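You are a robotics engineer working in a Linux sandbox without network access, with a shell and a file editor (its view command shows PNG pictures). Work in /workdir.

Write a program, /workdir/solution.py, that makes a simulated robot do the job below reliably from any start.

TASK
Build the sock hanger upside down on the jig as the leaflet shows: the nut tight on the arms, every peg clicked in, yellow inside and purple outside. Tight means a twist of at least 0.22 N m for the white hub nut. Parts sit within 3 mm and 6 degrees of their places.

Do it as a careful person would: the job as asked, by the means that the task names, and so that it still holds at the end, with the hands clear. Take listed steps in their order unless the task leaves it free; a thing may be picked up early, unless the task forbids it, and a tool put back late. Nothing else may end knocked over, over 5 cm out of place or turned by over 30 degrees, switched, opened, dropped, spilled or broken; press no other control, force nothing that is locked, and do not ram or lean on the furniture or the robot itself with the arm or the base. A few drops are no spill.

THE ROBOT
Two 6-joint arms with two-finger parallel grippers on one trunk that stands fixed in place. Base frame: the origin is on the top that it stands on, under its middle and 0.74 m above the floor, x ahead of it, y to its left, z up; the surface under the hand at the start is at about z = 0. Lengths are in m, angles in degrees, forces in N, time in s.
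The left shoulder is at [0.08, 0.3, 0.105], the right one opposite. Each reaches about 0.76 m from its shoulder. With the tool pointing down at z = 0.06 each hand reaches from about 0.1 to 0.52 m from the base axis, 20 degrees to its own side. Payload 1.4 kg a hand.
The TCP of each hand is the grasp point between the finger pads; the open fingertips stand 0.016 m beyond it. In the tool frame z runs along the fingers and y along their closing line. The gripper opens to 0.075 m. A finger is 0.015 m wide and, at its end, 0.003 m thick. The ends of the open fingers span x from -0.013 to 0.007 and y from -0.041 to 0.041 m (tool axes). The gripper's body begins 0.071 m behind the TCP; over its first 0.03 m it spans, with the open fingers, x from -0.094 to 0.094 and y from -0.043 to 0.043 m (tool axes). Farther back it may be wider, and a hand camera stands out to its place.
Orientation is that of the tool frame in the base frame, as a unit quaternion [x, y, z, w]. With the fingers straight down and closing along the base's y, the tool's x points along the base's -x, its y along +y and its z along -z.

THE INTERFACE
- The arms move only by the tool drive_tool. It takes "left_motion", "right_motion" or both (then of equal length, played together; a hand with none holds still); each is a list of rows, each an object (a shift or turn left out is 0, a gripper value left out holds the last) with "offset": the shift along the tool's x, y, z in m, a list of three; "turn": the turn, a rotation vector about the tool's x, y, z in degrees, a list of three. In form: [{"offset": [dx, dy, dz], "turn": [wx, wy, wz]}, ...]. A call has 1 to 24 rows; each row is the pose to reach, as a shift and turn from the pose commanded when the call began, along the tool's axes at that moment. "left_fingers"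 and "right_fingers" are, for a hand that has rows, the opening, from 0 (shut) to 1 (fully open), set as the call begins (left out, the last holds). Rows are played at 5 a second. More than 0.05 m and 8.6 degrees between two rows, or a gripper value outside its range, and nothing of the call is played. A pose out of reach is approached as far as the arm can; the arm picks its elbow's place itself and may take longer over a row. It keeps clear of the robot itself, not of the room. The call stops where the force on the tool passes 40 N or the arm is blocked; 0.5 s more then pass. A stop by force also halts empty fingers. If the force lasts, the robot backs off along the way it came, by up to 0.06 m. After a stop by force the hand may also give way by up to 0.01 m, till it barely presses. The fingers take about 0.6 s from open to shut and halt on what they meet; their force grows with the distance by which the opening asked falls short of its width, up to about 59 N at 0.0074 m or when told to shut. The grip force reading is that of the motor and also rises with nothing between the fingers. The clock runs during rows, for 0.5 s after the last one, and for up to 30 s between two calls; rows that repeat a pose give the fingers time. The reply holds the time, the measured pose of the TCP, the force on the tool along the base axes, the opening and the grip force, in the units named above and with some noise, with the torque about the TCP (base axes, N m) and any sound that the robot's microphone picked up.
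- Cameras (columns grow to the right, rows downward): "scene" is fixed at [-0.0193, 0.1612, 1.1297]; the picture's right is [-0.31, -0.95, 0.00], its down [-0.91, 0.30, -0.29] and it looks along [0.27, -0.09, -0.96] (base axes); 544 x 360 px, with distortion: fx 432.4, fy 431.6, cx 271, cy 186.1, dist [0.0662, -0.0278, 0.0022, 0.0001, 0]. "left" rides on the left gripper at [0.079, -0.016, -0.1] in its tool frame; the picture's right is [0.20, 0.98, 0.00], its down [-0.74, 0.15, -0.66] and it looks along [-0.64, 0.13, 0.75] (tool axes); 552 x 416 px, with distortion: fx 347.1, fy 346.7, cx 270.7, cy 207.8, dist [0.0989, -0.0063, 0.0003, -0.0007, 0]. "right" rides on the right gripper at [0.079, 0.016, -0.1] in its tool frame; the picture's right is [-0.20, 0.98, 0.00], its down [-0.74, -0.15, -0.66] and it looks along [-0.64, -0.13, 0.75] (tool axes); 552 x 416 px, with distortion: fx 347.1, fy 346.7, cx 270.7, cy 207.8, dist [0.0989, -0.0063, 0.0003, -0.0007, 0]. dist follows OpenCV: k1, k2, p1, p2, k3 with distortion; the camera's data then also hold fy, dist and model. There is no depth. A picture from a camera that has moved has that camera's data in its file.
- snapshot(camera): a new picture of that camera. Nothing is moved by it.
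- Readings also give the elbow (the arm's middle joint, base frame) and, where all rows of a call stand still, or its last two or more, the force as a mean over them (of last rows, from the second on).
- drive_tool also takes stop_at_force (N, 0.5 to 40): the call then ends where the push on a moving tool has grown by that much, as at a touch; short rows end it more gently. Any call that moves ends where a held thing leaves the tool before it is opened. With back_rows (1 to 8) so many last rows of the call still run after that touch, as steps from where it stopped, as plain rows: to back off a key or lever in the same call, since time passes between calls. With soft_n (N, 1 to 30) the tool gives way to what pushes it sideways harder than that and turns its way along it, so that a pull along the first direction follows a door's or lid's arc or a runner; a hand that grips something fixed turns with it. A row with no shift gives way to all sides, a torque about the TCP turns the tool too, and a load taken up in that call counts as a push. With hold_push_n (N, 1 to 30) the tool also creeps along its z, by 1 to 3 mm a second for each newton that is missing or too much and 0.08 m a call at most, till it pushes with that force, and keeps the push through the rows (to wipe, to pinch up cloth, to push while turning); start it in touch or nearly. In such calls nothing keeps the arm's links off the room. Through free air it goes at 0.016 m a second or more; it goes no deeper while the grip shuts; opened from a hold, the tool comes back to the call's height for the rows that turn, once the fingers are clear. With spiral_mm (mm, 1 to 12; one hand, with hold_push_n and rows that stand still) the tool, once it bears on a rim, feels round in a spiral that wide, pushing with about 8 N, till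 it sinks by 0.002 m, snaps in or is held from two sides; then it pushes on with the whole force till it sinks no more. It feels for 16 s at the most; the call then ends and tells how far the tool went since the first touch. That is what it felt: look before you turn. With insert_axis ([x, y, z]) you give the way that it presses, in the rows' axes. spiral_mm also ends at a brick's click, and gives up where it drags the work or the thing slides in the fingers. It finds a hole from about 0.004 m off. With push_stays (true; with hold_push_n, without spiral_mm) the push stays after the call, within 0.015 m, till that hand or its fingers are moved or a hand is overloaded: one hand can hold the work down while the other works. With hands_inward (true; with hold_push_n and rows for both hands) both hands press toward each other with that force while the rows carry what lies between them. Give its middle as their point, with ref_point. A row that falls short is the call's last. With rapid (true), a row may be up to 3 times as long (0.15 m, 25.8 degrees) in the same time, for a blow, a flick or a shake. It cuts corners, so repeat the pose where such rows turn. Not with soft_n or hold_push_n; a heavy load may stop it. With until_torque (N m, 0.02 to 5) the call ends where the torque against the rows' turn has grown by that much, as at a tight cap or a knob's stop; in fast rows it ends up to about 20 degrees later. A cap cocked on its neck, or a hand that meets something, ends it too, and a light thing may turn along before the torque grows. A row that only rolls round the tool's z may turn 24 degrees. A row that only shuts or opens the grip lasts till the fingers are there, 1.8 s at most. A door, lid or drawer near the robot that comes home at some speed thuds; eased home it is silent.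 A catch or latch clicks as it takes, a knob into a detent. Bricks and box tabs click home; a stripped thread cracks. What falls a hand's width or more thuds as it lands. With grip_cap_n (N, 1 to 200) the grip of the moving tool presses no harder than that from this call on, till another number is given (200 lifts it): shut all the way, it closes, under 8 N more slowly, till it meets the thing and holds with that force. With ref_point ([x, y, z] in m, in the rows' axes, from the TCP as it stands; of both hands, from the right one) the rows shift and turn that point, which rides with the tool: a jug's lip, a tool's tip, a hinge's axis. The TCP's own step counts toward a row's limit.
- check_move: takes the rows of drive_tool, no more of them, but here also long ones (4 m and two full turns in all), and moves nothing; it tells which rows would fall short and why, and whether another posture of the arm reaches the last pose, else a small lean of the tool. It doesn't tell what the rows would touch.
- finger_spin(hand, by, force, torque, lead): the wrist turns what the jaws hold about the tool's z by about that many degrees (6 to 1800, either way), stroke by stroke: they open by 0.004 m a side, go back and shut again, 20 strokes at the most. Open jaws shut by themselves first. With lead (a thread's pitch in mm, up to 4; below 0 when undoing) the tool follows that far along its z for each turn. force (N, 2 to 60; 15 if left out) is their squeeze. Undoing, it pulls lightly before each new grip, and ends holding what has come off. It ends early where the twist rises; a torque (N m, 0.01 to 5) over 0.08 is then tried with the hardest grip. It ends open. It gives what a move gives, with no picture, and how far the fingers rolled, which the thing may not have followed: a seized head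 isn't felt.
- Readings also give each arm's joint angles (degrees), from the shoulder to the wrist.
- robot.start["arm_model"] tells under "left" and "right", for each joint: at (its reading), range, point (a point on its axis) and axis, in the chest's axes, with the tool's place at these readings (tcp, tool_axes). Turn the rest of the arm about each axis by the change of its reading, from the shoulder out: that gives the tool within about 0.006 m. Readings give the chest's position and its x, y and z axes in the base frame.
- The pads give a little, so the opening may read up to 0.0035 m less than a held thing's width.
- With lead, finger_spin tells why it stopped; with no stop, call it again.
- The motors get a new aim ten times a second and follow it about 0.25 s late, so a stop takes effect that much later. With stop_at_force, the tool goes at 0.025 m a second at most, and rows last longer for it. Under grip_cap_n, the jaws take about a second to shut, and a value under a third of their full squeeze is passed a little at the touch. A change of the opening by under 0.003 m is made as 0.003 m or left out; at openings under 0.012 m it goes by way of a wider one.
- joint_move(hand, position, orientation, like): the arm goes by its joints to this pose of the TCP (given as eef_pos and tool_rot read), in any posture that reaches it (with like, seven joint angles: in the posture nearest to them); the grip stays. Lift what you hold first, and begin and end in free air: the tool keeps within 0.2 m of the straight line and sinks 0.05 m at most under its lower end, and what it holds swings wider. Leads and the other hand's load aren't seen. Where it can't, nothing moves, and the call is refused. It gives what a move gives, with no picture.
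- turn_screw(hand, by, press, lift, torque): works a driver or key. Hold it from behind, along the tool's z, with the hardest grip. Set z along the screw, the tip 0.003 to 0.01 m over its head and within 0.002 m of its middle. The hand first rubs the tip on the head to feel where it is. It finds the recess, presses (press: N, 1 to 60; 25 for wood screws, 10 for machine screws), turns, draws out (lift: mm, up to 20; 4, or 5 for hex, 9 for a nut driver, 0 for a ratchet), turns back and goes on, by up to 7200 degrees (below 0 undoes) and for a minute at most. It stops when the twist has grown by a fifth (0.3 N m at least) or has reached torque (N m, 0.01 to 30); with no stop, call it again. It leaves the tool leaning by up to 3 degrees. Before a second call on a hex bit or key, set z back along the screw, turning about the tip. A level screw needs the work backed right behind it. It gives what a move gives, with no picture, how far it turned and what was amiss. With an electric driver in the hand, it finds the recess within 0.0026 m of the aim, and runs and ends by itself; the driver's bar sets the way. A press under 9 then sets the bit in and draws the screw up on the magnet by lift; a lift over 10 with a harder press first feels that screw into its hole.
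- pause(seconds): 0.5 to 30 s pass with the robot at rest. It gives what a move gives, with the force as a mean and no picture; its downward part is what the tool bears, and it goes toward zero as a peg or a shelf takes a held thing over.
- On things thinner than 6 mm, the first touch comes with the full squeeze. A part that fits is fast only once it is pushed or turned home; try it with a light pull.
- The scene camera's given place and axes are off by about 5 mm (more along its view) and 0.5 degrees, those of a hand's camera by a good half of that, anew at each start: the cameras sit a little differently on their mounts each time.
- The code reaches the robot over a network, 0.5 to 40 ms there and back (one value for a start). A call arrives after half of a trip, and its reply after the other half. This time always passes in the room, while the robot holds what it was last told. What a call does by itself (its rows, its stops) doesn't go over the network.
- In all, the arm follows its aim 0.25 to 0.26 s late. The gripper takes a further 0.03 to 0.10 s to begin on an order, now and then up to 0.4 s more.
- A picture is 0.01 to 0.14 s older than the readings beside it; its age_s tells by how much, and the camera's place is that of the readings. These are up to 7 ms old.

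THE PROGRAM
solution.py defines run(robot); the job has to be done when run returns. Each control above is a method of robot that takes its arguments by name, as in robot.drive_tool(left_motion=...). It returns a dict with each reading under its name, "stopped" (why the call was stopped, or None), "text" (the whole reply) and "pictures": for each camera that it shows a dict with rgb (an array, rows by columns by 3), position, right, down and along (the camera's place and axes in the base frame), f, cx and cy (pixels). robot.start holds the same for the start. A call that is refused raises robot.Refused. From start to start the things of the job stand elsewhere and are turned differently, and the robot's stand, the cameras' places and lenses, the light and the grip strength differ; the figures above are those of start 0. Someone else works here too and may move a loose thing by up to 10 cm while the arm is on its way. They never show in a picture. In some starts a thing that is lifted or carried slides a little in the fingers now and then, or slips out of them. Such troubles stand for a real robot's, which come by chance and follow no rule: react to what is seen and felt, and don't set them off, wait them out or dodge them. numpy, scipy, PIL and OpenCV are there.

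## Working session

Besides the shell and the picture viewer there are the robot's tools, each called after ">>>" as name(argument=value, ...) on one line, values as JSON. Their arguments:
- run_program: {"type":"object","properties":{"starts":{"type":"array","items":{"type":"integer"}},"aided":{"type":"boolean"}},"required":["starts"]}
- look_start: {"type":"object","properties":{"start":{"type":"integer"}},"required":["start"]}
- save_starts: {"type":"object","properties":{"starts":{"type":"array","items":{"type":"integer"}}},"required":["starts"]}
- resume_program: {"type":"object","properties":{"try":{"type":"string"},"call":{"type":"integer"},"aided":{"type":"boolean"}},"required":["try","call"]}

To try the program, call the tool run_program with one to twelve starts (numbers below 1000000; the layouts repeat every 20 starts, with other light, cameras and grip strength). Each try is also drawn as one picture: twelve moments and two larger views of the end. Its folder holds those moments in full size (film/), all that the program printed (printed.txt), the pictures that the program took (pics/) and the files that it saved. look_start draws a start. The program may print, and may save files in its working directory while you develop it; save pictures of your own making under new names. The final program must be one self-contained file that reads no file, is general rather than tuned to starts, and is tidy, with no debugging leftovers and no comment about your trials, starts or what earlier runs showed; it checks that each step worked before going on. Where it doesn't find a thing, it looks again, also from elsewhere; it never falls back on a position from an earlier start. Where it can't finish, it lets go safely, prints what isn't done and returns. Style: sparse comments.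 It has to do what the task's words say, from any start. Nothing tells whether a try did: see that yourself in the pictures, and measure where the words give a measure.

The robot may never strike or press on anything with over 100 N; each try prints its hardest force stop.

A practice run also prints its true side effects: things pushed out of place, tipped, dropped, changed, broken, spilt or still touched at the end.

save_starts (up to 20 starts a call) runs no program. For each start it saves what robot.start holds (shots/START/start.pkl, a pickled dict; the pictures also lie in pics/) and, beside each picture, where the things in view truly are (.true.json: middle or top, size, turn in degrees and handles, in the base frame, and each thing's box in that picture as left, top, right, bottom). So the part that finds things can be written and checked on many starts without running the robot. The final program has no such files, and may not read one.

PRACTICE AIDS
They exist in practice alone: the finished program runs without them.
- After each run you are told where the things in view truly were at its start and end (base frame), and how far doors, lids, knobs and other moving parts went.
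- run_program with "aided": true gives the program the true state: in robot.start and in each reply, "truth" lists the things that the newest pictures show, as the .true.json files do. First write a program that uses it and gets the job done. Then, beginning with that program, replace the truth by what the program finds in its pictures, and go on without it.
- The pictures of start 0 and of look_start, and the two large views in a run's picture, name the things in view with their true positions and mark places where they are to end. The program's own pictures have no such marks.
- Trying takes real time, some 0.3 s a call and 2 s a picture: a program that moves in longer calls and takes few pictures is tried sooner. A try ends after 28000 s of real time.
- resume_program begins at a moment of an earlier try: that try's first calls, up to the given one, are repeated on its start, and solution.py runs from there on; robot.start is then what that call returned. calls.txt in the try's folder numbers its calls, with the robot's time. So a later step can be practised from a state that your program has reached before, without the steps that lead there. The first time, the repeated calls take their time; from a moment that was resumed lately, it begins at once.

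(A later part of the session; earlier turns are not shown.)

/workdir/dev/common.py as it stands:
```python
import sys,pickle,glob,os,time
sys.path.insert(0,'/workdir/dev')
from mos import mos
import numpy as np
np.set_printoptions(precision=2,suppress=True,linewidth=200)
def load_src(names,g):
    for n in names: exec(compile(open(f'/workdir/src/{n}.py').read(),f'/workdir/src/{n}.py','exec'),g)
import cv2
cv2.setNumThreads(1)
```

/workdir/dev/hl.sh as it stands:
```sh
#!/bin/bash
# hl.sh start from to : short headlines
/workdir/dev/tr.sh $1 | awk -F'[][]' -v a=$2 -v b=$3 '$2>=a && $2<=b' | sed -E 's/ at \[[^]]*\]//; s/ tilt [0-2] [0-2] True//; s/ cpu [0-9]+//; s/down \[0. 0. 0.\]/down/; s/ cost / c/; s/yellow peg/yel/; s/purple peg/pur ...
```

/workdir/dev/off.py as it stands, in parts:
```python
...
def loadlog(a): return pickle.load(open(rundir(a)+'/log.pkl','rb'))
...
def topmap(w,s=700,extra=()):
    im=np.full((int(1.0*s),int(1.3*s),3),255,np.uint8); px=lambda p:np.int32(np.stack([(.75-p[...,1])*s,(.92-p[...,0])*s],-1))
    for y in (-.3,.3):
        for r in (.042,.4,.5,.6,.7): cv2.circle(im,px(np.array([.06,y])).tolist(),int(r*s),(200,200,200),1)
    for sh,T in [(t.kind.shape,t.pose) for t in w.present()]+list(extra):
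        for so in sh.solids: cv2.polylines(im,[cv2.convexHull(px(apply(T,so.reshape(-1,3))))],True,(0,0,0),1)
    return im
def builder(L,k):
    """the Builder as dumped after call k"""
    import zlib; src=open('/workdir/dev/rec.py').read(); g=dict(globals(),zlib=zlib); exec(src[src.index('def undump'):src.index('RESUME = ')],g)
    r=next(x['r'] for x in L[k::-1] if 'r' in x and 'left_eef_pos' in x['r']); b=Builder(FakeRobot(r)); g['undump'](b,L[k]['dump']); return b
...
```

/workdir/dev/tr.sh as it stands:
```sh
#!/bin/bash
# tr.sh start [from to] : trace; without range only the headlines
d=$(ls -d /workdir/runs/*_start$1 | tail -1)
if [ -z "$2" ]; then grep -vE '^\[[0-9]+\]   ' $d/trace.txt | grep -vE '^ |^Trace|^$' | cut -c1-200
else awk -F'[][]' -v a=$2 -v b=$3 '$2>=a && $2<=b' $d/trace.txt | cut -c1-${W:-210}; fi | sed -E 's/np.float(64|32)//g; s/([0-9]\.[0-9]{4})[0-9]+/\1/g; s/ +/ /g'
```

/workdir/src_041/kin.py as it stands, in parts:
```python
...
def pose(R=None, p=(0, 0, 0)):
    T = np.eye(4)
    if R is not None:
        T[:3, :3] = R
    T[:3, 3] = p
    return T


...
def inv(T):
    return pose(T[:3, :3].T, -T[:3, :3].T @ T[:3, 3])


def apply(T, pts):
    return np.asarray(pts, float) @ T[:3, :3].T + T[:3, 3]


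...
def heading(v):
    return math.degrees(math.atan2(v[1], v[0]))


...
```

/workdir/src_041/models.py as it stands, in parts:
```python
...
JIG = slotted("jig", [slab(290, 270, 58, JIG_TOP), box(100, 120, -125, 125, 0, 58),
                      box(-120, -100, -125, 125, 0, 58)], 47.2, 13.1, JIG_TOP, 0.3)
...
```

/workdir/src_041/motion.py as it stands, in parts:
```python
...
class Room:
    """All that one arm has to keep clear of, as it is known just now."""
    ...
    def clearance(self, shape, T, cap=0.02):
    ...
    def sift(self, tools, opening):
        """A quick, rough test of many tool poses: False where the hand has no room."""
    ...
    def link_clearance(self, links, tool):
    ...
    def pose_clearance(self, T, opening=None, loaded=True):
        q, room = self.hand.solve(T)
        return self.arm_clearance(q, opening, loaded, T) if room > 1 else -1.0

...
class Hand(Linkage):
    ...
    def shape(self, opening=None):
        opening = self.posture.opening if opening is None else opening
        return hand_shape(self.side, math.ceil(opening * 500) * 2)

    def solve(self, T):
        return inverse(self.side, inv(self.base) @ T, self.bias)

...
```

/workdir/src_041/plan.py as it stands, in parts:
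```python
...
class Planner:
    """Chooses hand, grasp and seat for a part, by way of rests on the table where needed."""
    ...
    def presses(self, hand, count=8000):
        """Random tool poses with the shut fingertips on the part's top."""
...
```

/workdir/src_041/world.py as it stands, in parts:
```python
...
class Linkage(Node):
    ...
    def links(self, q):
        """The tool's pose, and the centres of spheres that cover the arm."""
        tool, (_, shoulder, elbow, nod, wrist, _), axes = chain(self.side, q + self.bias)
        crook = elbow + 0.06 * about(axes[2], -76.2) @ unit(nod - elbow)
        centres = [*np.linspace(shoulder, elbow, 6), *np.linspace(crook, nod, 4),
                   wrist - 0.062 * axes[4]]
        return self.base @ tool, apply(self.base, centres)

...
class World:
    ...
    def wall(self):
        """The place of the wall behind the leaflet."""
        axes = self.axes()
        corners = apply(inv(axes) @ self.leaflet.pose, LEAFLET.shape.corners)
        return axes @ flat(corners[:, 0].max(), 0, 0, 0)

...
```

```bash
cd /workdir; cat dev/off.py; ls runs | tail -12; ls runs/*041* | head -30; bash dev/hl.sh 146 140 420 | cut -c1-200 | head -120
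```

```text
# offline helpers on the real sources
from common import *
import json
NOTES=[]
def note(*a): NOTES.append(a)
DEV={}
load_src([n for n in 'kin shape models vision world motion plan look task'.split() if os.path.exists(f'/workdir/src/{n}.py')],globals())
def draw(w,view,scale=1.0,things=None):
    im=cv2.resize(np.uint8(view.image.clip(0,255))[...,::-1],None,fx=scale,fy=scale,interpolation=cv2.INTER_CUBIC)
    for t in (things or w.present()+view.hand.parts[:2]):
        e=w.edges(view,t,t.pose)
        for u in view.project(apply(t.pose,e.points)): cv2.circle(im,tuple((((u+.5)*scale-.5)*16).astype(int).tolist()),13,(0,0,255),-1,cv2.LINE_AA,4)
    return im
def truths(L):
    tr={}
    for e in L:
        for t in (e.get('truth') or e['r'].get('truth') or []): tr[(t['name'],tuple(t['centre']))]=t
    return list(tr.values())
def load_views(path,tags=None):
    L=pickle.load(open(path,'rb')); b=Belief(); H={h:Linkage(b,h) for h in SIDE}; w=World(b); H['left'].other,H['right'].other=H['right'],H['left']; views=[]; NOTES.clear()
    for e in L:
        for h in H: H[h].read(e['r'])
        if e['kind']=='start': views+=[View(e['r']['pictures'][h],H[h]) for h in H]
        if e['kind']=='snap' and (not tags or e['tag'] in tags): views.append(View(e['pic'],H[e['h']]))
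    views.sort(key=lambda v:v.hand.side); return L,H,w,views
def table_frame(st):
    tr=json.load(open(f'/workdir/shots/{st%20}/pics/000_scene.true.json'))['things']
    p0=[t for t in tr if 'yellow' in t['name']][0]; c=p0['centre'][:2] if st%20!=5 else (.177,-.14)
    return flat(*c,0,p0['yaw']+90)@flat(0.048,-0.075,0,0)
def shownotes(views,start=0,skip=()):
    last=None
    for n in NOTES[start:]:
        if n[0] in('fit','found') and str(n[2])[-3:] not in skip:
            if n[1] is not last: print('\n',views.index(n[1]),end=': '); last=n[1]
            print(f"{str(n[2])[:3]} {n[3].score*100:.0f} r{n[5]:.0f} x{n[6]:.0f}" if n[0]=='fit' else 'NEW',end='|')
    print()
def rundir(a):
    a=str(a)
    return sorted(glob.glob(f'/workdir/runs/*{a.split(":")[0]}_start{a.split(":")[1]}' if ':' in a else f'/workdir/runs/*_start{a}'))[-1]
def loadlog(a): return pickle.load(open(rundir(a)+'/log.pkl','rb'))
class FakeRobot:
    Refused=KeyError
    def __init__(s,r): s.start=r
def unpack(p): return dict(p,rgb=cv2.imdecode(p['rgb'],1))
def restore(L,k):
    """world, hand and view as they were after snapshot k"""
    e=L[k]; side=e['kw']['camera']; r=next(x['r'] for x in L[k::-1] if 'r' in x and 'clock' in x['r'] and side+'_eef_pos' in x['r'])
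    w=World(Belief()); H=[Hand(FakeRobot(r),w,s) for s in SIDE]; H[0].other,H[1].other=H[1],H[0]; h=H[side=='right']; st=e.get('state')
    if st:
        w.belief.cov*=1e-4
        if 'hands' in st:
            for g,(er,pl,cl) in zip(H,st['hands']): g.errors=er.copy(); g.parent.local=pl; g.camera.local=cl; g.correct(np.zeros(24))
        h.parent.local=st['tool']@inv(h.local); h.camera.local=inv(st['tool'])@st['cam']
        for i,T in st['things'].items(): w.things[i].put(T,spread(.5,.5,.5,.5,.5,.5))
        if h.posture.opening>.005 and r[side+'_grip_force']>3: h.load=min((p for p in w.parts if p.known),key=lambda p:np.linalg.norm(p.centre-h.pose[:3,3])); h.load.hand_to(h)
    return w,h,View(unpack(e['r']['pictures'][side]),h)
def synth(st):
    """world of a layout from the truth and the offline survey"""
    D=pickle.load(open(f'/workdir/worlds/{st}.pkl','rb')); r=pickle.load(open(f'/workdir/shots/{st}/start.pkl','rb'))
    w=World(Belief()); H=[Hand(FakeRobot(r),w,s) for s in SIDE]; H[0].other,H[1].other=H[1],H[0]; B=table_frame(st)
    for k,T in D['things'].items(): w.things[k].put(T,spread(.5,.5,.5,.5,.5,.5))
    w.block.lay(B@flat(.17,.07,0,-90),1,1)
    tr=json.load(open(f'/workdir/shots/{st}/pics/000_scene.true.json'))['things']+D['truth']; A={}
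    for t in tr:
        if t['name']=='hanger arm': A.setdefault((t['yaw'],round(t['centre'][0]*4),round(t['centre'][1]*4)),t)
        if 'nut' in t['name']: w.nut.lay(flat(*t['centre'][:2],0,0),1,1)
    for t in A.values():
        m=[a for a in w.arms if not a.known]
        if m and all(np.linalg.norm(a.centre-t['centre'])>.03 and abs(wrap(heading(a.pose[:3,0])-t['yaw']))>1.5 for a in w.arms if a.known): m[0].lay(flat(*t['centre'][:2],0,t['yaw'])@ARM.rests[0],1,1)
    t=[t for t in tr if t['name']=='hanger hub'][0]
    if not w.hub.known or st==13:
        R=HUB.rests[0 if t['centre'][2]<.035 else 2]; w.hub.lay(flat(*t['centre'][:2],0,t['yaw'])@R,1,1)
    return w,H
def topmap(w,s=700,extra=()):
    im=np.full((int(1.0*s),int(1.3*s),3),255,np.uint8); px=lambda p:np.int32(np.stack([(.75-p[...,1])*s,(.92-p[...,0])*s],-1))
    for y in (-.3,.3):
        for r in (.042,.4,.5,.6,.7): cv2.circle(im,px(np.array([.06,y])).tolist(),int(r*s),(200,200,200),1)
    for sh,T in [(t.kind.shape,t.pose) for t in w.present()]+list(extra):
        for so in sh.solids: cv2.polylines(im,[cv2.convexHull(px(apply(T,so.reshape(-1,3))))],True,(0,0,0),1)
    return im
def builder(L,k):
    """the Builder as dumped after call k"""
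    import zlib; src=open('/workdir/dev/rec.py').read(); g=dict(globals(),zlib=zlib); exec(src[src.index('def undump'):src.index('RESUME = ')],g)
    r=next(x['r'] for x in L[k::-1] if 'r' in x and 'left_eef_pos' in x['r']); b=Builder(FakeRobot(r)); g['undump'](b,L[k]['dump']); return b
def scatter(panels,bad,size=520):
    ims=[]
    for name,x,y in panels:
        im=np.full((size,size,3),255,np.uint8); f=lambda v,a:20+(v-a.min())/(np.ptp(a)+1e-9)*(size-40)
        for u,v,b in zip(f(x,x),size-f(y,y),bad): cv2.circle(im,(int(u),int(v)),3,(0,0,255) if b else (0,160,0),-1)
        cv2.putText(im,f'{name} x {x.min():.0f}..{x.max():.0f} y {y.min():.0f}..{y.max():.0f}',(5,14),0,.5,(0,0,0),1); cv2.rectangle(im,(0,0),(size-1,size-1),0,1); ims.append(im)
    cv2.imwrite('/workdir/v/a.png',np.hstack(ims))
035_start120
036_start120
037_start120
038_start120
039_start120
040_start120
041_start140
041_start143
041_start145
041_start146
041_start149
041_start159
runs/041_start140:
calls.txt
film
film.png
log.pkl
pics
printed.txt
solution.py
trace.txt

runs/041_start143:
calls.txt
film
film.png
log.pkl
pics
printed.txt
solution.py
trace.txt

runs/041_start145:
calls.txt
film
film.png
log.pkl
pics
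printed.txt
solution.py
trace.txt

[141] PICK hub [0.44 0.09 0.1 ] left c2.994 w 0.0155 lean 26 30 to [0.46 0.18 0.07] tilt 55 0 True
[147] stale the hub lies otherwise than thought
[147] PICK hub [0.45 0.09 0.1 ] left c4.205 w 0.0155 lean 43 30 to [0.46 0.18 0.07] tilt 56 0 True
[155] stale the hub lies otherwise than thought
[155] PICK hub [0.45 0.09 0.1 ] left c3.06 w 0.0155 lean 26 30 to [0.46 0.18 0.07] tilt 55 0 True
[166] stale the hub lies otherwise than thought
[166] PICK hub [0.45 0.09 0.1 ] left c3.056 w 0.0155 lean 26 30 to [0.46 0.18 0.07] tilt 55 0 True
[180] gripped hub 0.0145 0.0155 ((0.0003), 0.1740)
[182] changed False
[182] PUT hub [0.45 0.09 0.11] left c1.599 w 0.0145 lean 26 29 to [0.46 0.18 0.07] tilt 55 0 True
[198] down [-0.03 -0.7 1.1 ]
[201] seated hub [ 0.28 -0.16 1.19] 0.2236
[201] search arm [0.67 0.29 0.01]
[205] PICK arm [0.54 0.55 0.01] left c1.992 w 0.014 lean 20 20 to [0.47 0.2 0.07]
[218] gripped arm 0.0132 0.014 ((0.0009), 0.1099)
[220] changed False
[220] PUT arm [0.54 0.55 0.02] left c1.528 w 0.0132 lean 20 20 to [0.47 0.2 0.07]
[232] down [ 0.46 1.59 -1.46]
[235] seated arm [ 0.57 1.57 -1.79] 0.2028
[235] DRAG False
[239] SETBACK the arm can't be reached ['install', 'make_reachable']
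[239] DRAG False
[243] gone arm 0.0
[243] SETBACK the arm can't be reached ['install', 'make_reachable']
[243] PICK arm [0.33 0.42 0.01] left c1.727 w 0.014 lean 10 10 to [0.45 0.21 0.07]
[256] gripped arm 0.0134 0.014 ((0.0005), 0.2626)
[258] changed False
[258] PUT arm [0.33 0.42 0.02] left c1.246 w 0.0134 lean 10 10 to [0.45 0.21 0.07]
[268] down [-0.62 1.92 -2.34]
[271] seated arm [-0.73 1.45 -2.29] 0.7726
[271] PICK arm [0.28 0.29 0.01] left c1.599 w 0.014 lean 0 0 to [0.44 0.17 0.07]
[285] gripped arm 0.0132 0.014 ((0.0004), 0.2120)
[287] changed False
[287] PUT arm [0.28 0.29 0.02] left c1.275 w 0.0132 lean 0 1 to [0.44 0.17 0.07]
[297] down [-0.4 0.3 -0.55]
[300] seated arm [-0.39 0.5 -0.31] 0.1352
[300] PICK arm [0.63 0.4 0.01] left c3.329 w 0.014 lean 30 30 to [0.48 0.18 0.07]
[314] gripped arm 0.0132 0.014 ((0.0016), 0.3599)
[316] changed False
[316] PUT arm [0.63 0.4 0.02] left c1.333 w 0.0132 lean 30 30 to [0.48 0.18 0.07]
[327] down [ 0.17 0.29 -0.96]
[330] seated arm [ 0. 0.17 -1.03] 0.2375
[330] DRAG False
[334] SETBACK the arm can't be reached ['install', 'make_reachable']
[334] DRAG False
[337] SETBACK the arm can't be reached ['install', 'make_reachable']
[337] DRAG None
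[340] SETBACK the arm can't be reached ['install', 'make_reachable']
[340] DRAG None
[344] SETBACK the arm can't be reached ['install', 'make_reachable']
[344] DRAG (array([-0.14, 0.14, 0. ]), (-0.3934))
[355] PICK arm [0.55 0.42 0.01] left c2.064 w 0.014 lean 10 10 to [0.43 0.19 0.07]
[369] gripped arm 0.0132 0.014 ((0.0005), 0.2175)
[371] changed False
[371] PUT arm [0.55 0.42 0.02] left c0.5322 w 0.0132 lean 10 10 to [0.43 0.19 0.07]
[380] down [-0.58 0.02 -0.24]
[383] seated arm [-0.65 0.03 -0.12] 0.1022
[383] DRAG None
[387] SETBACK the arm can't be reached ['install', 'make_reachable']
[387] DRAG None
[391] SETBACK the arm can't be reached ['install', 'make_reachable']
[391] DRAG None
[394] SETBACK the arm can't be reached ['install', 'make_reachable']
[394] DRAG None
[397] SETBACK the arm can't be reached ['install', 'make_reachable']
[397] DRAG None
[400] SETBACK the arm can't be reached ['install', 'make_reachable']
```

```bash
cd /workdir; sed -n 60,189p src/kin.py
```

```text
def apply(T, pts):
    return np.asarray(pts, float) @ T[:3, :3].T + T[:3, 3]


def apply_each(poses, pts):
    return pts @ poses[:, :3, :3].swapaxes(1, 2) + poses[:, None, :3, 3]


def shifted(T, d):
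    return pose(T[:3, :3], T[:3, 3] + d)


def nudged(T, twist):
    return T @ pose(rotation(twist[3:]), twist[:3])


def spun(T, axis, deg, centre):
    return pose(about(axis, deg), centre) @ shifted(T, -np.asarray(centre))


def adjoint(T):
    A = np.zeros((6, 6))
    A[:3, :3] = A[3:, 3:] = T[:3, :3]
    A[:3, 3:] = np.cross(T[:3, 3], T[:3, :3].T).T
    return A


def heading(v):
    return math.degrees(math.atan2(v[1], v[0]))


def direction(deg):
    return np.array([math.cos(math.radians(deg)), math.sin(math.radians(deg)), 0.0])


def angle(a, b):
    return math.degrees(math.acos(np.clip(unit(a) @ unit(b), -1, 1)))


def gap(A, B):
    """Distance (m) and angle (degrees) between two poses."""
    cos = (np.trace(A[:3, :3].T @ B[:3, :3]) - 1) / 2
    return np.linalg.norm(A[:3, 3] - B[:3, 3]), math.degrees(math.acos(np.clip(cos, -1, 1)))


def between(A, B, s):
    turn = rotvec(A[:3, :3].T @ B[:3, :3])
    return pose(A[:3, :3] @ rotation(turn * s), A[:3, 3] * (1 - s) + B[:3, 3] * s)


def frame(z, x_hint, p):
    z = unit(z)
    y = unit(np.cross(z, x_hint))
    return pose(np.column_stack([np.cross(y, z), y, z]), p)


def downward(p, yaw, lean=0.0):
    """Tool pose with the camera facing along yaw and the fingers leaning that way."""
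    R = about(UP, yaw) @ about((0, 1, 0), 180.0 - lean)
    return pose(R, p)


# -------------------------------------------------------------- kinematics

JOINT_LOW = np.array([-148.0, -88.0, 2.0, -88.0, 2.0, -118.0])
JOINT_HIGH = np.array([173.0, 118.0, 175.0, 88.0, 178.0, 118.0])
JOINT_ZERO = np.array([0.0, 0.0, 90.0, 90.0, 90.0, 0.0])
JOINT_POINTS = np.array([[0.06, 0.3, 0.064], [0.08, 0.3, 0.105], [0.08, 0.3, 0.369],
                         [0.325, 0.3, 0.429], [0.325, 0.3, 0.355], [0.325, 0.3, 0.355]])
JOINT_AXES = np.array([[0, 0, -1], [0, 1, 0], [0, 1, 0], [0, 1, 0], [1, 0, 0], [0, 0, 1]], float)
TCP_AT_ZERO = np.array([0.281, 0.3, 0.1887])
WRIST_IN_TOOL = np.array([-0.044, 0.0, -0.1663])
LINK_RADII = np.array([49, 42, 42, 42, 44, 55, 45, 38, 38, 46, 42]) / 1000


def chain(side, q):
    """Tool pose, and a point on and the direction of every joint axis."""
    s = SIDE[side]
    R, t = np.eye(3), np.zeros(3)
    points, axes = np.empty((6, 3)), np.empty((6, 3))
    for k, turn in enumerate(np.radians(q - JOINT_ZERO)):
        point, axis = JOINT_POINTS[k] * (1, s, 1), JOINT_AXES[k] * (s, 1, s)
        points[k], axes[k] = R @ point + t, R @ axis
        R = R @ rotation(axis * turn)
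        t = points[k] - R @ point
    return pose(R * (-1, 1, -1), R @ (TCP_AT_ZERO * (1, s, 1)) + t), points, axes


def forward(side, q):
    return chain(side, q)[0]


def inverse(side, T, bias=0.0):
    """Elbow-up joint angles for tool poses, and the degrees left to the nearest limit."""
    s = SIDE[side]
    wrist = T[..., :3, :3] @ WRIST_IN_TOOL + T[..., :3, 3] - (0.06, 0.3 * s, 0.105)
    azimuth = np.arctan2(wrist[..., 1], wrist[..., 0])
    cos, sin = np.cos(azimuth)[..., None], np.sin(azimuth)[..., None]
    R = T[..., :3, :3] * (-1, 1, -1)
    ahead, aside = cos * R[..., 0, :] + sin * R[..., 1, :], cos * R[..., 1, :] - sin * R[..., 0, :]
    pitch = np.arctan2(ahead[..., 2], R[..., 2, 2])
    sway = np.arcsin(np.clip(-aside[..., 2], -1, 1))
    roll = np.arctan2(aside[..., 0], aside[..., 1])
    r = np.hypot(wrist[..., 0], wrist[..., 1]) - 0.02 + 0.074 * np.sin(pitch)
    h = wrist[..., 2] + 0.074 * np.cos(pitch)
    upper, fore, crook = 0.264, math.hypot(0.245, 0.06), math.atan2(0.06, 0.245)
    stretch = (r * r + h * h - upper ** 2 - fore ** 2) / (2 * upper * fore)
    bend = np.arccos(np.clip(stretch, -1, 1))
    shoulder = np.arctan2(r, h) - np.arctan2(fore * np.sin(bend), upper + fore * np.cos(bend))
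    elbow = bend + crook
    nod = (pitch - shoulder - elbow) % (2 * math.pi) - math.pi
    q = np.degrees(np.stack([-s * azimuth, shoulder, elbow, nod, s * sway, s * roll], -1))
    q += np.subtract((0, 0, 0, 0, 90, 0), bias)
    room = np.minimum(q - JOINT_LOW, JOINT_HIGH - q).min(-1)
    return q, np.minimum(room, 500 * (1 - stretch))


def twists(points, axes):
    """Base-frame twists, as columns, of turns by one degree about the given axes."""
    return np.vstack([np.cross(points, axes).T, np.transpose(axes)]) * math.radians(1)


def gravity_torques(side, q):
    tool, points, axes = chain(side, q)
    centres = np.array([(points[1] + points[2]) / 2, (points[2] + points[3]) / 2, points[4],
                        apply(tool, (-0.035, 0, -0.1))])
    borne = (np.arange(6)[:, None] <= (1, 2, 3, 5)) * np.array([1.3, 1.0, 0.6, 0.8]) * 9.8
    levers = borne @ centres - borne.sum(1, keepdims=True) * points
    return (np.cross(levers, -UP) * axes).sum(1)
```

```bash
cd /workdir/dev; cat > r1.py <<'E'
from off import *
for run in ('041:146','041:149'):
    L=loadlog(run); last={}
    print(run,[k for k,e in enumerate(L) if 'dump' in e][-12:])
    seen=[]
    for k,e in enumerate(L):
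        for t in (e.get('r') or {}).get('truth') or []:
            if t['name']=='hanger arm' and t['centre'][2]<.012 and t['centre'][0]>.55:
                key=np.r_[t['centre'][:2],t['yaw']/1000]
                if all(np.linalg.norm(key-s)>.004 for s in seen): seen.append(key); print(k,t['centre'],t['yaw'],t.get('size'),{a:b for a,b in t.items() if a not in('centre','yaw','size','name','box','top')})
E
python3 r1.py
```

```text
041:146 [334, 337, 340, 344, 355, 371, 383, 387, 391, 394, 397, 400]
0 [0.624, 0.404, 0.008] -35.0 [0.123, 0.014, 0.015] {'tilt': 0, 'foot_top_z': [0.0, 0.015]}
0 [0.678, 0.3, 0.008] -154.0 [0.123, 0.014, 0.015] {'tilt': 0, 'foot_top_z': [0.0, 0.015]}
0 [0.773, 0.269, 0.008] -128.0 [0.123, 0.014, 0.015] {'tilt': 0, 'foot_top_z': [0.0, 0.015]}
241 [0.819, 0.233, 0.008] -129.0 [0.123, 0.014, 0.015] {'tilt': 0, 'foot_top_z': [0.0, 0.015]}
242 [0.824, 0.229, 0.008] -130.0 [0.123, 0.014, 0.015] {'tilt': 0, 'foot_top_z': [0.0, 0.015]}
351 [0.621, 0.351, 0.008] -161.0 [0.123, 0.014, 0.015] {'tilt': 0, 'foot_top_z': [0.0, 0.015]}
041:149 [1774, 1792, 1805, 1823, 1835, 1853, 1866, 1882, 1895, 1911, 1929, 1947]
0 [0.643, 0.494, 0.008] -110.0 [0.123, 0.014, 0.015] {'tilt': 0, 'foot_top_z': [0.0, 0.015]}
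0 [0.622, 0.308, 0.008] 139.0 [0.123, 0.014, 0.015] {'tilt': 0, 'foot_top_z': [0.0, 0.015]}
0 [0.725, 0.23, 0.008] -141.0 [0.123, 0.014, 0.015] {'tilt': 0, 'foot_top_z': [0.0, 0.015]}
0 [0.782, 0.352, 0.008] 55.0 [0.123, 0.014, 0.015] {'tilt': 0, 'foot_top_z': [0.0, 0.015]}
315 [0.656, 0.486, 0.008] -145.0 [0.123, 0.014, 0.015] {'tilt': 0, 'foot_top_z': [0.0, 0.015]}
316 [0.655, 0.489, 0.008] -140.0 [0.123, 0.014, 0.015] {'tilt': 1, 'foot_top_z': [0.0, 0.015]}
1055 [0.71, 0.244, 0.007] -139.0 [0.123, 0.014, 0.015] {'tilt': 90, 'foot_top_z': [0.0, 0.014]}
1080 [0.656, 0.297, 0.007] -135.0 [0.123, 0.014, 0.015] {'tilt': 91, 'foot_top_z': [0.0, 0.014]}
1095 [0.585, 0.369, 0.008] -142.0 [0.123, 0.014, 0.015] {'tilt': 180, 'foot_top_z': [0.0, 0.015]}
1096 [0.57, 0.387, 0.007] -141.0 [0.123, 0.014, 0.015] {'tilt': 90, 'foot_top_z': [0.0, 0.014]}
1205 [0.721, 0.385, 0.007] 48.0 [0.123, 0.014, 0.015] {'tilt': 90, 'foot_top_z': [0.0, 0.014]}
1219 [0.67, 0.434, 0.007] 34.0 [0.123, 0.014, 0.015] {'tilt': 90, 'foot_top_z': [0.0, 0.014]}
1220 [0.599, 0.504, 0.007] 23.0 [0.123, 0.014, 0.015] {'tilt': 90, 'foot_top_z': [0.0, 0.014]}
1245 [0.558, 0.513, 0.011] -59.0 [0.123, 0.014, 0.015] {'tilt': 34, 'foot_top_z': [0.001, 0.021]}
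1248 [0.559, 0.513, 0.01] -54.0 [0.123, 0.014, 0.015] {'tilt': 18, 'foot_top_z': [-0.001, 0.022]}
1249 [0.552, 0.514, 0.008] -51.0 [0.123, 0.014, 0.015] {'tilt': 0, 'foot_top_z': [0.0, 0.015]}
1267 [0.552, 0.514, 0.011] -46.0 [0.123, 0.014, 0.015] {'tilt': 8, 'foot_top_z': [0.002, 0.019]}
```

```bash
cd /workdir/dev; cat > r2.py <<'E'
from off import *
L=loadlog('041:146'); b=builder(L,383); w=b.world
part=[a for a in w.arms if not a.seat][0]; print(part.centre, heading(part.pose[:3,0]))
for k in (239,240,241,242):
    r=L[k].get('r') or {}
    print(k,L[k].get('name') or L[k].get('kind'),r.get('left_eef_pos'),r.get('clock'))
P=Planner(b.hands,part); hand,room=P.hands[0],P.rooms[0]
T=P.presses(hand,100000); q,rm=hand.solve(T); print('reach',(rm>4).sum())
T=T[rm>4]; ok=room.sift(T,0); print('sift',ok.sum()); T=T[ok]
res=[]
for U in T[:400]:
    q=hand.solve(U)[0]; tool,links=hand.links(q)
    res.append((room.clearance(hand.shape(0),U),room.link_clearance(links,U),np.degrees(np.arccos(-U[2,2])),*q))
res=np.array(res); np.set_printoptions(precision=3,suppress=True,linewidth=150)
print(res[np.argsort(-res[:,:2].min(1))[:10]])
cv2.imwrite('/workdir/v/a.png',topmap(w))
E
python3 r2.py
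```

```text
[0.83 0.23 0.01] -130.17459993999995
239 None None None
240 None [0.7148, 0.2503, 0.2264] 399.1
241 None [0.716, 0.2642, 0.0781] 400.9
242 None [0.7161, 0.2651, 0.0781] 401.6
reach 1087
sift 228
[[   0.008    0.006   64.413    2.118   82.113   22.517   11.837   84.434   73.234]
 [   0.004    0.006   66.74     1.6     81.845   23.443    9.284   78.031   61.224]
 [   0.005    0.004   67.746    2.215   77.678   32.55     3.099   80.613   60.574]
 [   0.004    0.003   66.45     1.213   82.026   23.837   17.208   48.729 -105.519]
 [   0.004    0.003   66.661    1.339   81.608   23.796   18.807   46.315 -103.303]
 [   0.008    0.003   66.643    2.736   80.577   25.268    8.34    85.253   59.416]
 [   0.012    0.003   61.459    1.928   80.833   24.688   14.536   77.686   82.433]
 [   0.007    0.001   64.339    1.043   82.272   23.851   11.028   77.113   80.16 ]
 [   0.009   -0.001   65.591    3.091   80.265   25.414    9.497   87.297   63.   ]
 [   0.004   -0.002   67.045    2.237   77.872   32.997    8.327   55.27   -96.473]]
```

View /workdir/v/a.png

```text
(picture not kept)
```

```bash
cd /workdir/dev; cat > r3.py <<'E'
from off import *
import time
L=loadlog('041:146'); b=builder(L,383); w=b.world
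part=[a for a in w.arms if not a.seat][0]
P=Planner(b.hands,part); hand=P.hands[0]
T=P.presses(hand,60000); T=T[hand.solve(T)[1]>4]
for name,skip in (('all',[]),('no arms',w.arms),('no arms/hub',[*w.arms,w.hub]),('no jig',[*w.arms,w.hub,w.jig]),('no leaflet',[w.leaflet])):
    room=Room(hand,[part,*skip]); U=T[room.sift(T,0)]
    c=np.array([room.pose_clearance(X,0) for X in U]); print(name,len(T),len(U),(c>0.003).sum(),(c>0.008).sum(),c.max())
print(JIG.shape.high, apply(inv(w.wall()),part.centre))
E
python3 r3.py; grep -n "def links" -A12 ../src/world.py; grep -n "def on_table" -A8 ../src/world.py; grep -n "def wall" -A6 ../src/world.py
```

```text
all 665 143 1 0 0.003232058921236354
no arms 665 143 7 1 0.008360683856274306
no arms/hub 665 143 7 1 0.008360683856274306
no jig 665 185 80 28 0.014830660459644306
no leaflet 665 208 1 0 0.003232058921236354
[0.14 0.14 0.07] [-0.14  0.29  0.01]
221:    def links(self, q):
222-        """The tool's pose, and the centres of spheres that cover the arm."""
223-        tool, (_, shoulder, elbow, nod, wrist, _), axes = chain(self.side, q + self.bias)
224-        crook = elbow + 0.06 * about(axes[2], -76.2) @ unit(nod - elbow)
225-        centres = [*np.linspace(shoulder, elbow, 6), *np.linspace(crook, nod, 4),
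226-                   wrist - 0.062 * axes[4]]
227-        return self.base @ tool, apply(self.base, centres)
228-
229-    @property
230-    def base(self):
231-        return self.parent.pose @ pose(None, self.recentring @ self.errors[0])
232-
233-    def own_jacobian(self):
297:    def on_table(self, spots):
298-        """Whether spots lie on the stretch of table that the robot and the things mark out."""
299-        back = inv(self.axes())
300-        marks = apply(back, [0 * UP, *self.former_places, *(t.centre for t in self.present())])
301-        x, y, _ = apply(back, spots).T
302-        return (x > marks[0, 0] + 0.02) & (abs(y - y.clip(*np.sort(marks[:, 1])[[0, -1]])) < 0.02)
303-
304-    def sunk(self, part):
305-        """How far a part has to be lifted to come free of what it stands in."""
281:    def wall(self):
282-        """The place of the wall behind the leaflet."""
283-        axes = self.axes()
284-        corners = apply(inv(axes) @ self.leaflet.pose, LEAFLET.shape.corners)
285-        return axes @ flat(corners[:, 0].max(), 0, 0, 0)
286-
287-    def support(self, pts):
```

```bash
cd /workdir; bash dev/hl.sh 149 296 960 | grep -v changed | cut -c1-130 | awk '/ down /{sub(/\[[0-9]+\] down /,""); printf "%s",$0; d=1; next} {if(d)print ""; d=0; print}' | head -90
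```

```text
[296] DRAG False
[299] SETBACK the arm can't be reached ['install', 'make_reachable']
[299] DRAG False
[303] SETBACK the arm can't be reached ['install', 'make_reachable']
[303] PICK arm [0.65 0.49 0.01] left c14.62 w 0.014 lean 33 33 to [ 0.35 -0.27 -0. ] tilt 0 0 False
[316] gripped arm 0.013 0.014 ((0.0018), 0.3161)
[318] PUT arm [0.66 0.49 0.02] left c9.728 w 0.013 lean 34 33 to [ 0.25 -0.26 -0. ] tilt 2 0 False
[329] PICK arm [ 0.22 -0.21 0.01] right c5.695 w 0.014 lean 0 0 to [ 0.19 -0.16 0. ] tilt 0 0 False
[341] gone arm 0.0
[342] stale the arm lies otherwise than thought
[342] search arm [ 0.28 -0.21 0.01]
[346] search arm [0.58 0.24 0.08]
[353] search arm [ 0.29 -0.23 0.01]
[358] PICK arm [ 0.3 -0.24 0.01] left c2.94 w 0.014 lean 30 30 to [0.47 0.2 0.07]
[369] stale the arm lies otherwise than thought
[369] PICK arm [ 0.3 -0.24 0.01] right c6.584 w 0.0145 lean 0 57 to [ 0.41 -0.16 0.01] tilt 180 123 False
[380] stale the arm lies otherwise than thought
[380] PICK arm [ 0.3 -0.24 0.01] left c2.938 w 0.014 lean 30 30 to [0.47 0.2 0.07]
[397] gripped arm 0.0132 0.014 ((0.0014), 0.2649)
[399] slip 0.4739 0.6116 ((0.0048), 0.8659)
[399] PUT arm [ 0.31 -0.24 0.02] left c2.055 w 0.0132 lean 29 30 to [0.47 0.2 0.07]
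[ 0.43 0.79 13.78][ 0.26 0.38 13.65][-1.45 -1.37 0. ] [-1.2 -2.54 13.58][1.45 1.37 0. ] [ 1.9 2.41 13.7 ][ 0.46 -1.95 0. ] [ 0.38 -2.15 13.6 ][-0.46 1.95 0. ] [ 0.51 3.16 13.4 ][ 1.92 -0.57 0. ] [ 2.54 -0.67 13.47][-1.92 0.57 0. ] [-2.66 -0.02 13.52]
[468] SETBACK the arm does not go in ['install', 'set_down']
[468] PUT arm [0.5 0.24 0.1 ] left c3.325 w 0.0132 lean 30 30 to [0.48 0.18 0.07]
[ 1.2 -0.41 13.47][ 2.38 -1.31 13.62][-1.92 0.57 0. ] [ 0.3 0.43 13.35][ 1.92 -0.57 0. ] [ 3.78 -2.67 13.24][-1.45 -1.38 0. ] [-0.46 -2.83 13.24][1.45 1.38 0. ] [ 3.65 1.17 13.14][ 0.47 -1.94 0. ] [ 3.29 -2.04 13.03][-0.47 1.94 0. ] [ 1.57 1.18 13.06]
[544] SETBACK the arm does not go in ['install', 'set_down']
[544] PUT arm [0.53 0.17 0.1 ] left c5.293 w 0.0132 lean 30 30 to [0.49 0.47 0. ] tilt 1 0 False
[554] PICK arm [0.53 0.49 0.01] left c5.419 w 0.014 lean 20 20 to [0.48 0.18 0.07]
[568] gripped arm 0.0132 0.014 ((0.0022), 0.4606)
[570] PUT arm [0.54 0.5 0.02] left c4.862 w 0.0132 lean 19 20 to [0.48 0.18 0.07]
[ 1.22 1.83 12.79][ 1.02 0.92 12.67][-1.93 0.54 0. ] [-1.03 0.5 12.67][ 1.93 -0.54 0. ] [ 2.29 0.01 12.43][-1.43 -1.4 0. ] [-1.45 -1.95 12.33][1.43 1.4 0. ] [ 2.22 2.8 12.43][ 0.5 -1.94 0. ] [ 0.92 -2.13 12.49][-0.5 1.94 0. ] [-0.4 1.81 12.43]
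[638] SETBACK the arm does not go in ['install', 'set_down']
[638] PUT arm [0.53 0.17 0.1 ] left c6.863 w 0.0132 lean 20 20 to [0.48 0.18 0.07]
[ 1.08 -0.28 12.23][ 0.64 -0.2 11.99][-1.93 0.54 0. ] [-0.88 -0.73 11.92][ 1.93 -0.54 0. ] [ 2.41 -1.52 11.85][-1.43 -1.4 0. ] [-1.45 -1.84 11.81][1.43 1.4 0. ] [ 2.27 2.55 11.69][ 0.5 -1.94 0. ] [ 1.54 -3.32 11.6 ][-0.5 1.94 0. ] [ 0.93 3.3 11.57]
[710] SETBACK the arm does not go in ['install', 'set_down']
[710] PUT arm [0.53 0.17 0.1 ] left c8.705 w 0.0132 lean 20 20 to [ 0.22 -0.1 -0. ] tilt 1 0 False
[720] PICK arm [ 0.25 -0.15 0.01] left c3.81 w 0.014 lean 20 20 to [0.48 0.18 0.07]
[734] gripped arm 0.0132 0.014 ((0.0018), 0.1402)
[736] slip 0.5797 0.684 ((0.0052), 1.3690)
[736] PUT arm [ 0.25 -0.15 0.02] left c8.868 w 0.0132 lean 19 20 to [0.48 0.18 0.07]
[ 0.41 -0.86 12.51][ 1.35 0.4 12.56]
[761] slip 0.504 0.6495 ((0.0084), 2.1016)
[-1.91 0.58 0. ] [-1.86 -0.06 12.84][ 1.91 -0.58 0. ] [ 2.97 -0.99 4.18][-1.46 -1.36 0. ] [-1.09 -2.64 12.44][1.46 1.36 0. ] [ 1.63 1.67 12.85][ 0.45 -1.95 0. ] [ 0.28 -2.77 12.3 ][-0.45 1.95 0. ] [ 1.04 2.12 12.41]
[814] SETBACK the arm does not go in ['install', 'set_down']
[814] PUT arm [0.53 0.17 0.1 ] left c10.89 w 0.013 lean 20 19 to [0.48 0.18 0.07]
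[ 0.62 -0.49 12.23][ 0.39 -0.02 12.26]
[835] slip 0.492 0.5892 ((0.0082), 2.4332)
[-1.92 0.54 0. ] [-0.57 0.87 12.55][ 1.92 -0.54 0. ] [ 1.7 -2.05 12.4 ][-1.43 -1.4 0. ] [-1.17 -1.84 12.53][1.43 1.4 0. ] [ 2.45 2.04 12.6 ][ 0.49 -1.94 0. ] [ 0.28 -2.31 12.32][-0.49 1.94 0. ] [-0.44 1.42 12.42]
[881] SETBACK the arm does not go in ['install', 'set_down']
[881] PUT arm [0.53 0.17 0.1 ] left c12.8 w 0.013 lean 21 21 to [0.47 0.44 0. ] tilt 0 0 False
[891] PICK arm [0.52 0.46 0.01] left c7.563 w 0.014 lean 40 40 to [0.48 0.18 0.07]
[900] stale the arm lies otherwise than thought
[900] PICK arm [0.52 0.47 0.01] left c15.74 w 0.014 lean 10 10 to [ 0.25 -0.2 -0. ] tilt 0 0 False
[914] gripped arm 0.0132 0.014 ((0.0011), 0.0837)
[916] PUT arm [0.52 0.47 0.02] left c13.37 w 0.0132 lean 10 10 to [0.48 0.51 0. ] tilt 0 0 False
[926] PICK arm [0.5 0.47 0.01] left c4.032 w 0.014 lean 18 18 to [0.48 0.18 0.07]
[941] gripped arm 0.0132 0.014 ((0.0007), 0.1380)
[943] PUT arm [0.51 0.47 0.02] left c8.891 w 0.0132 lean 18 17 to [0.48 0.18 0.07]
[ 0.01 -0.64 -0.77]
[956] seated arm [ 0.08 -0.53 -1. ] 0.2473
[956] DRAG False
[960] SETBACK the arm can't be reached ['install', 'make_reachable']
[960] DRAG False
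```

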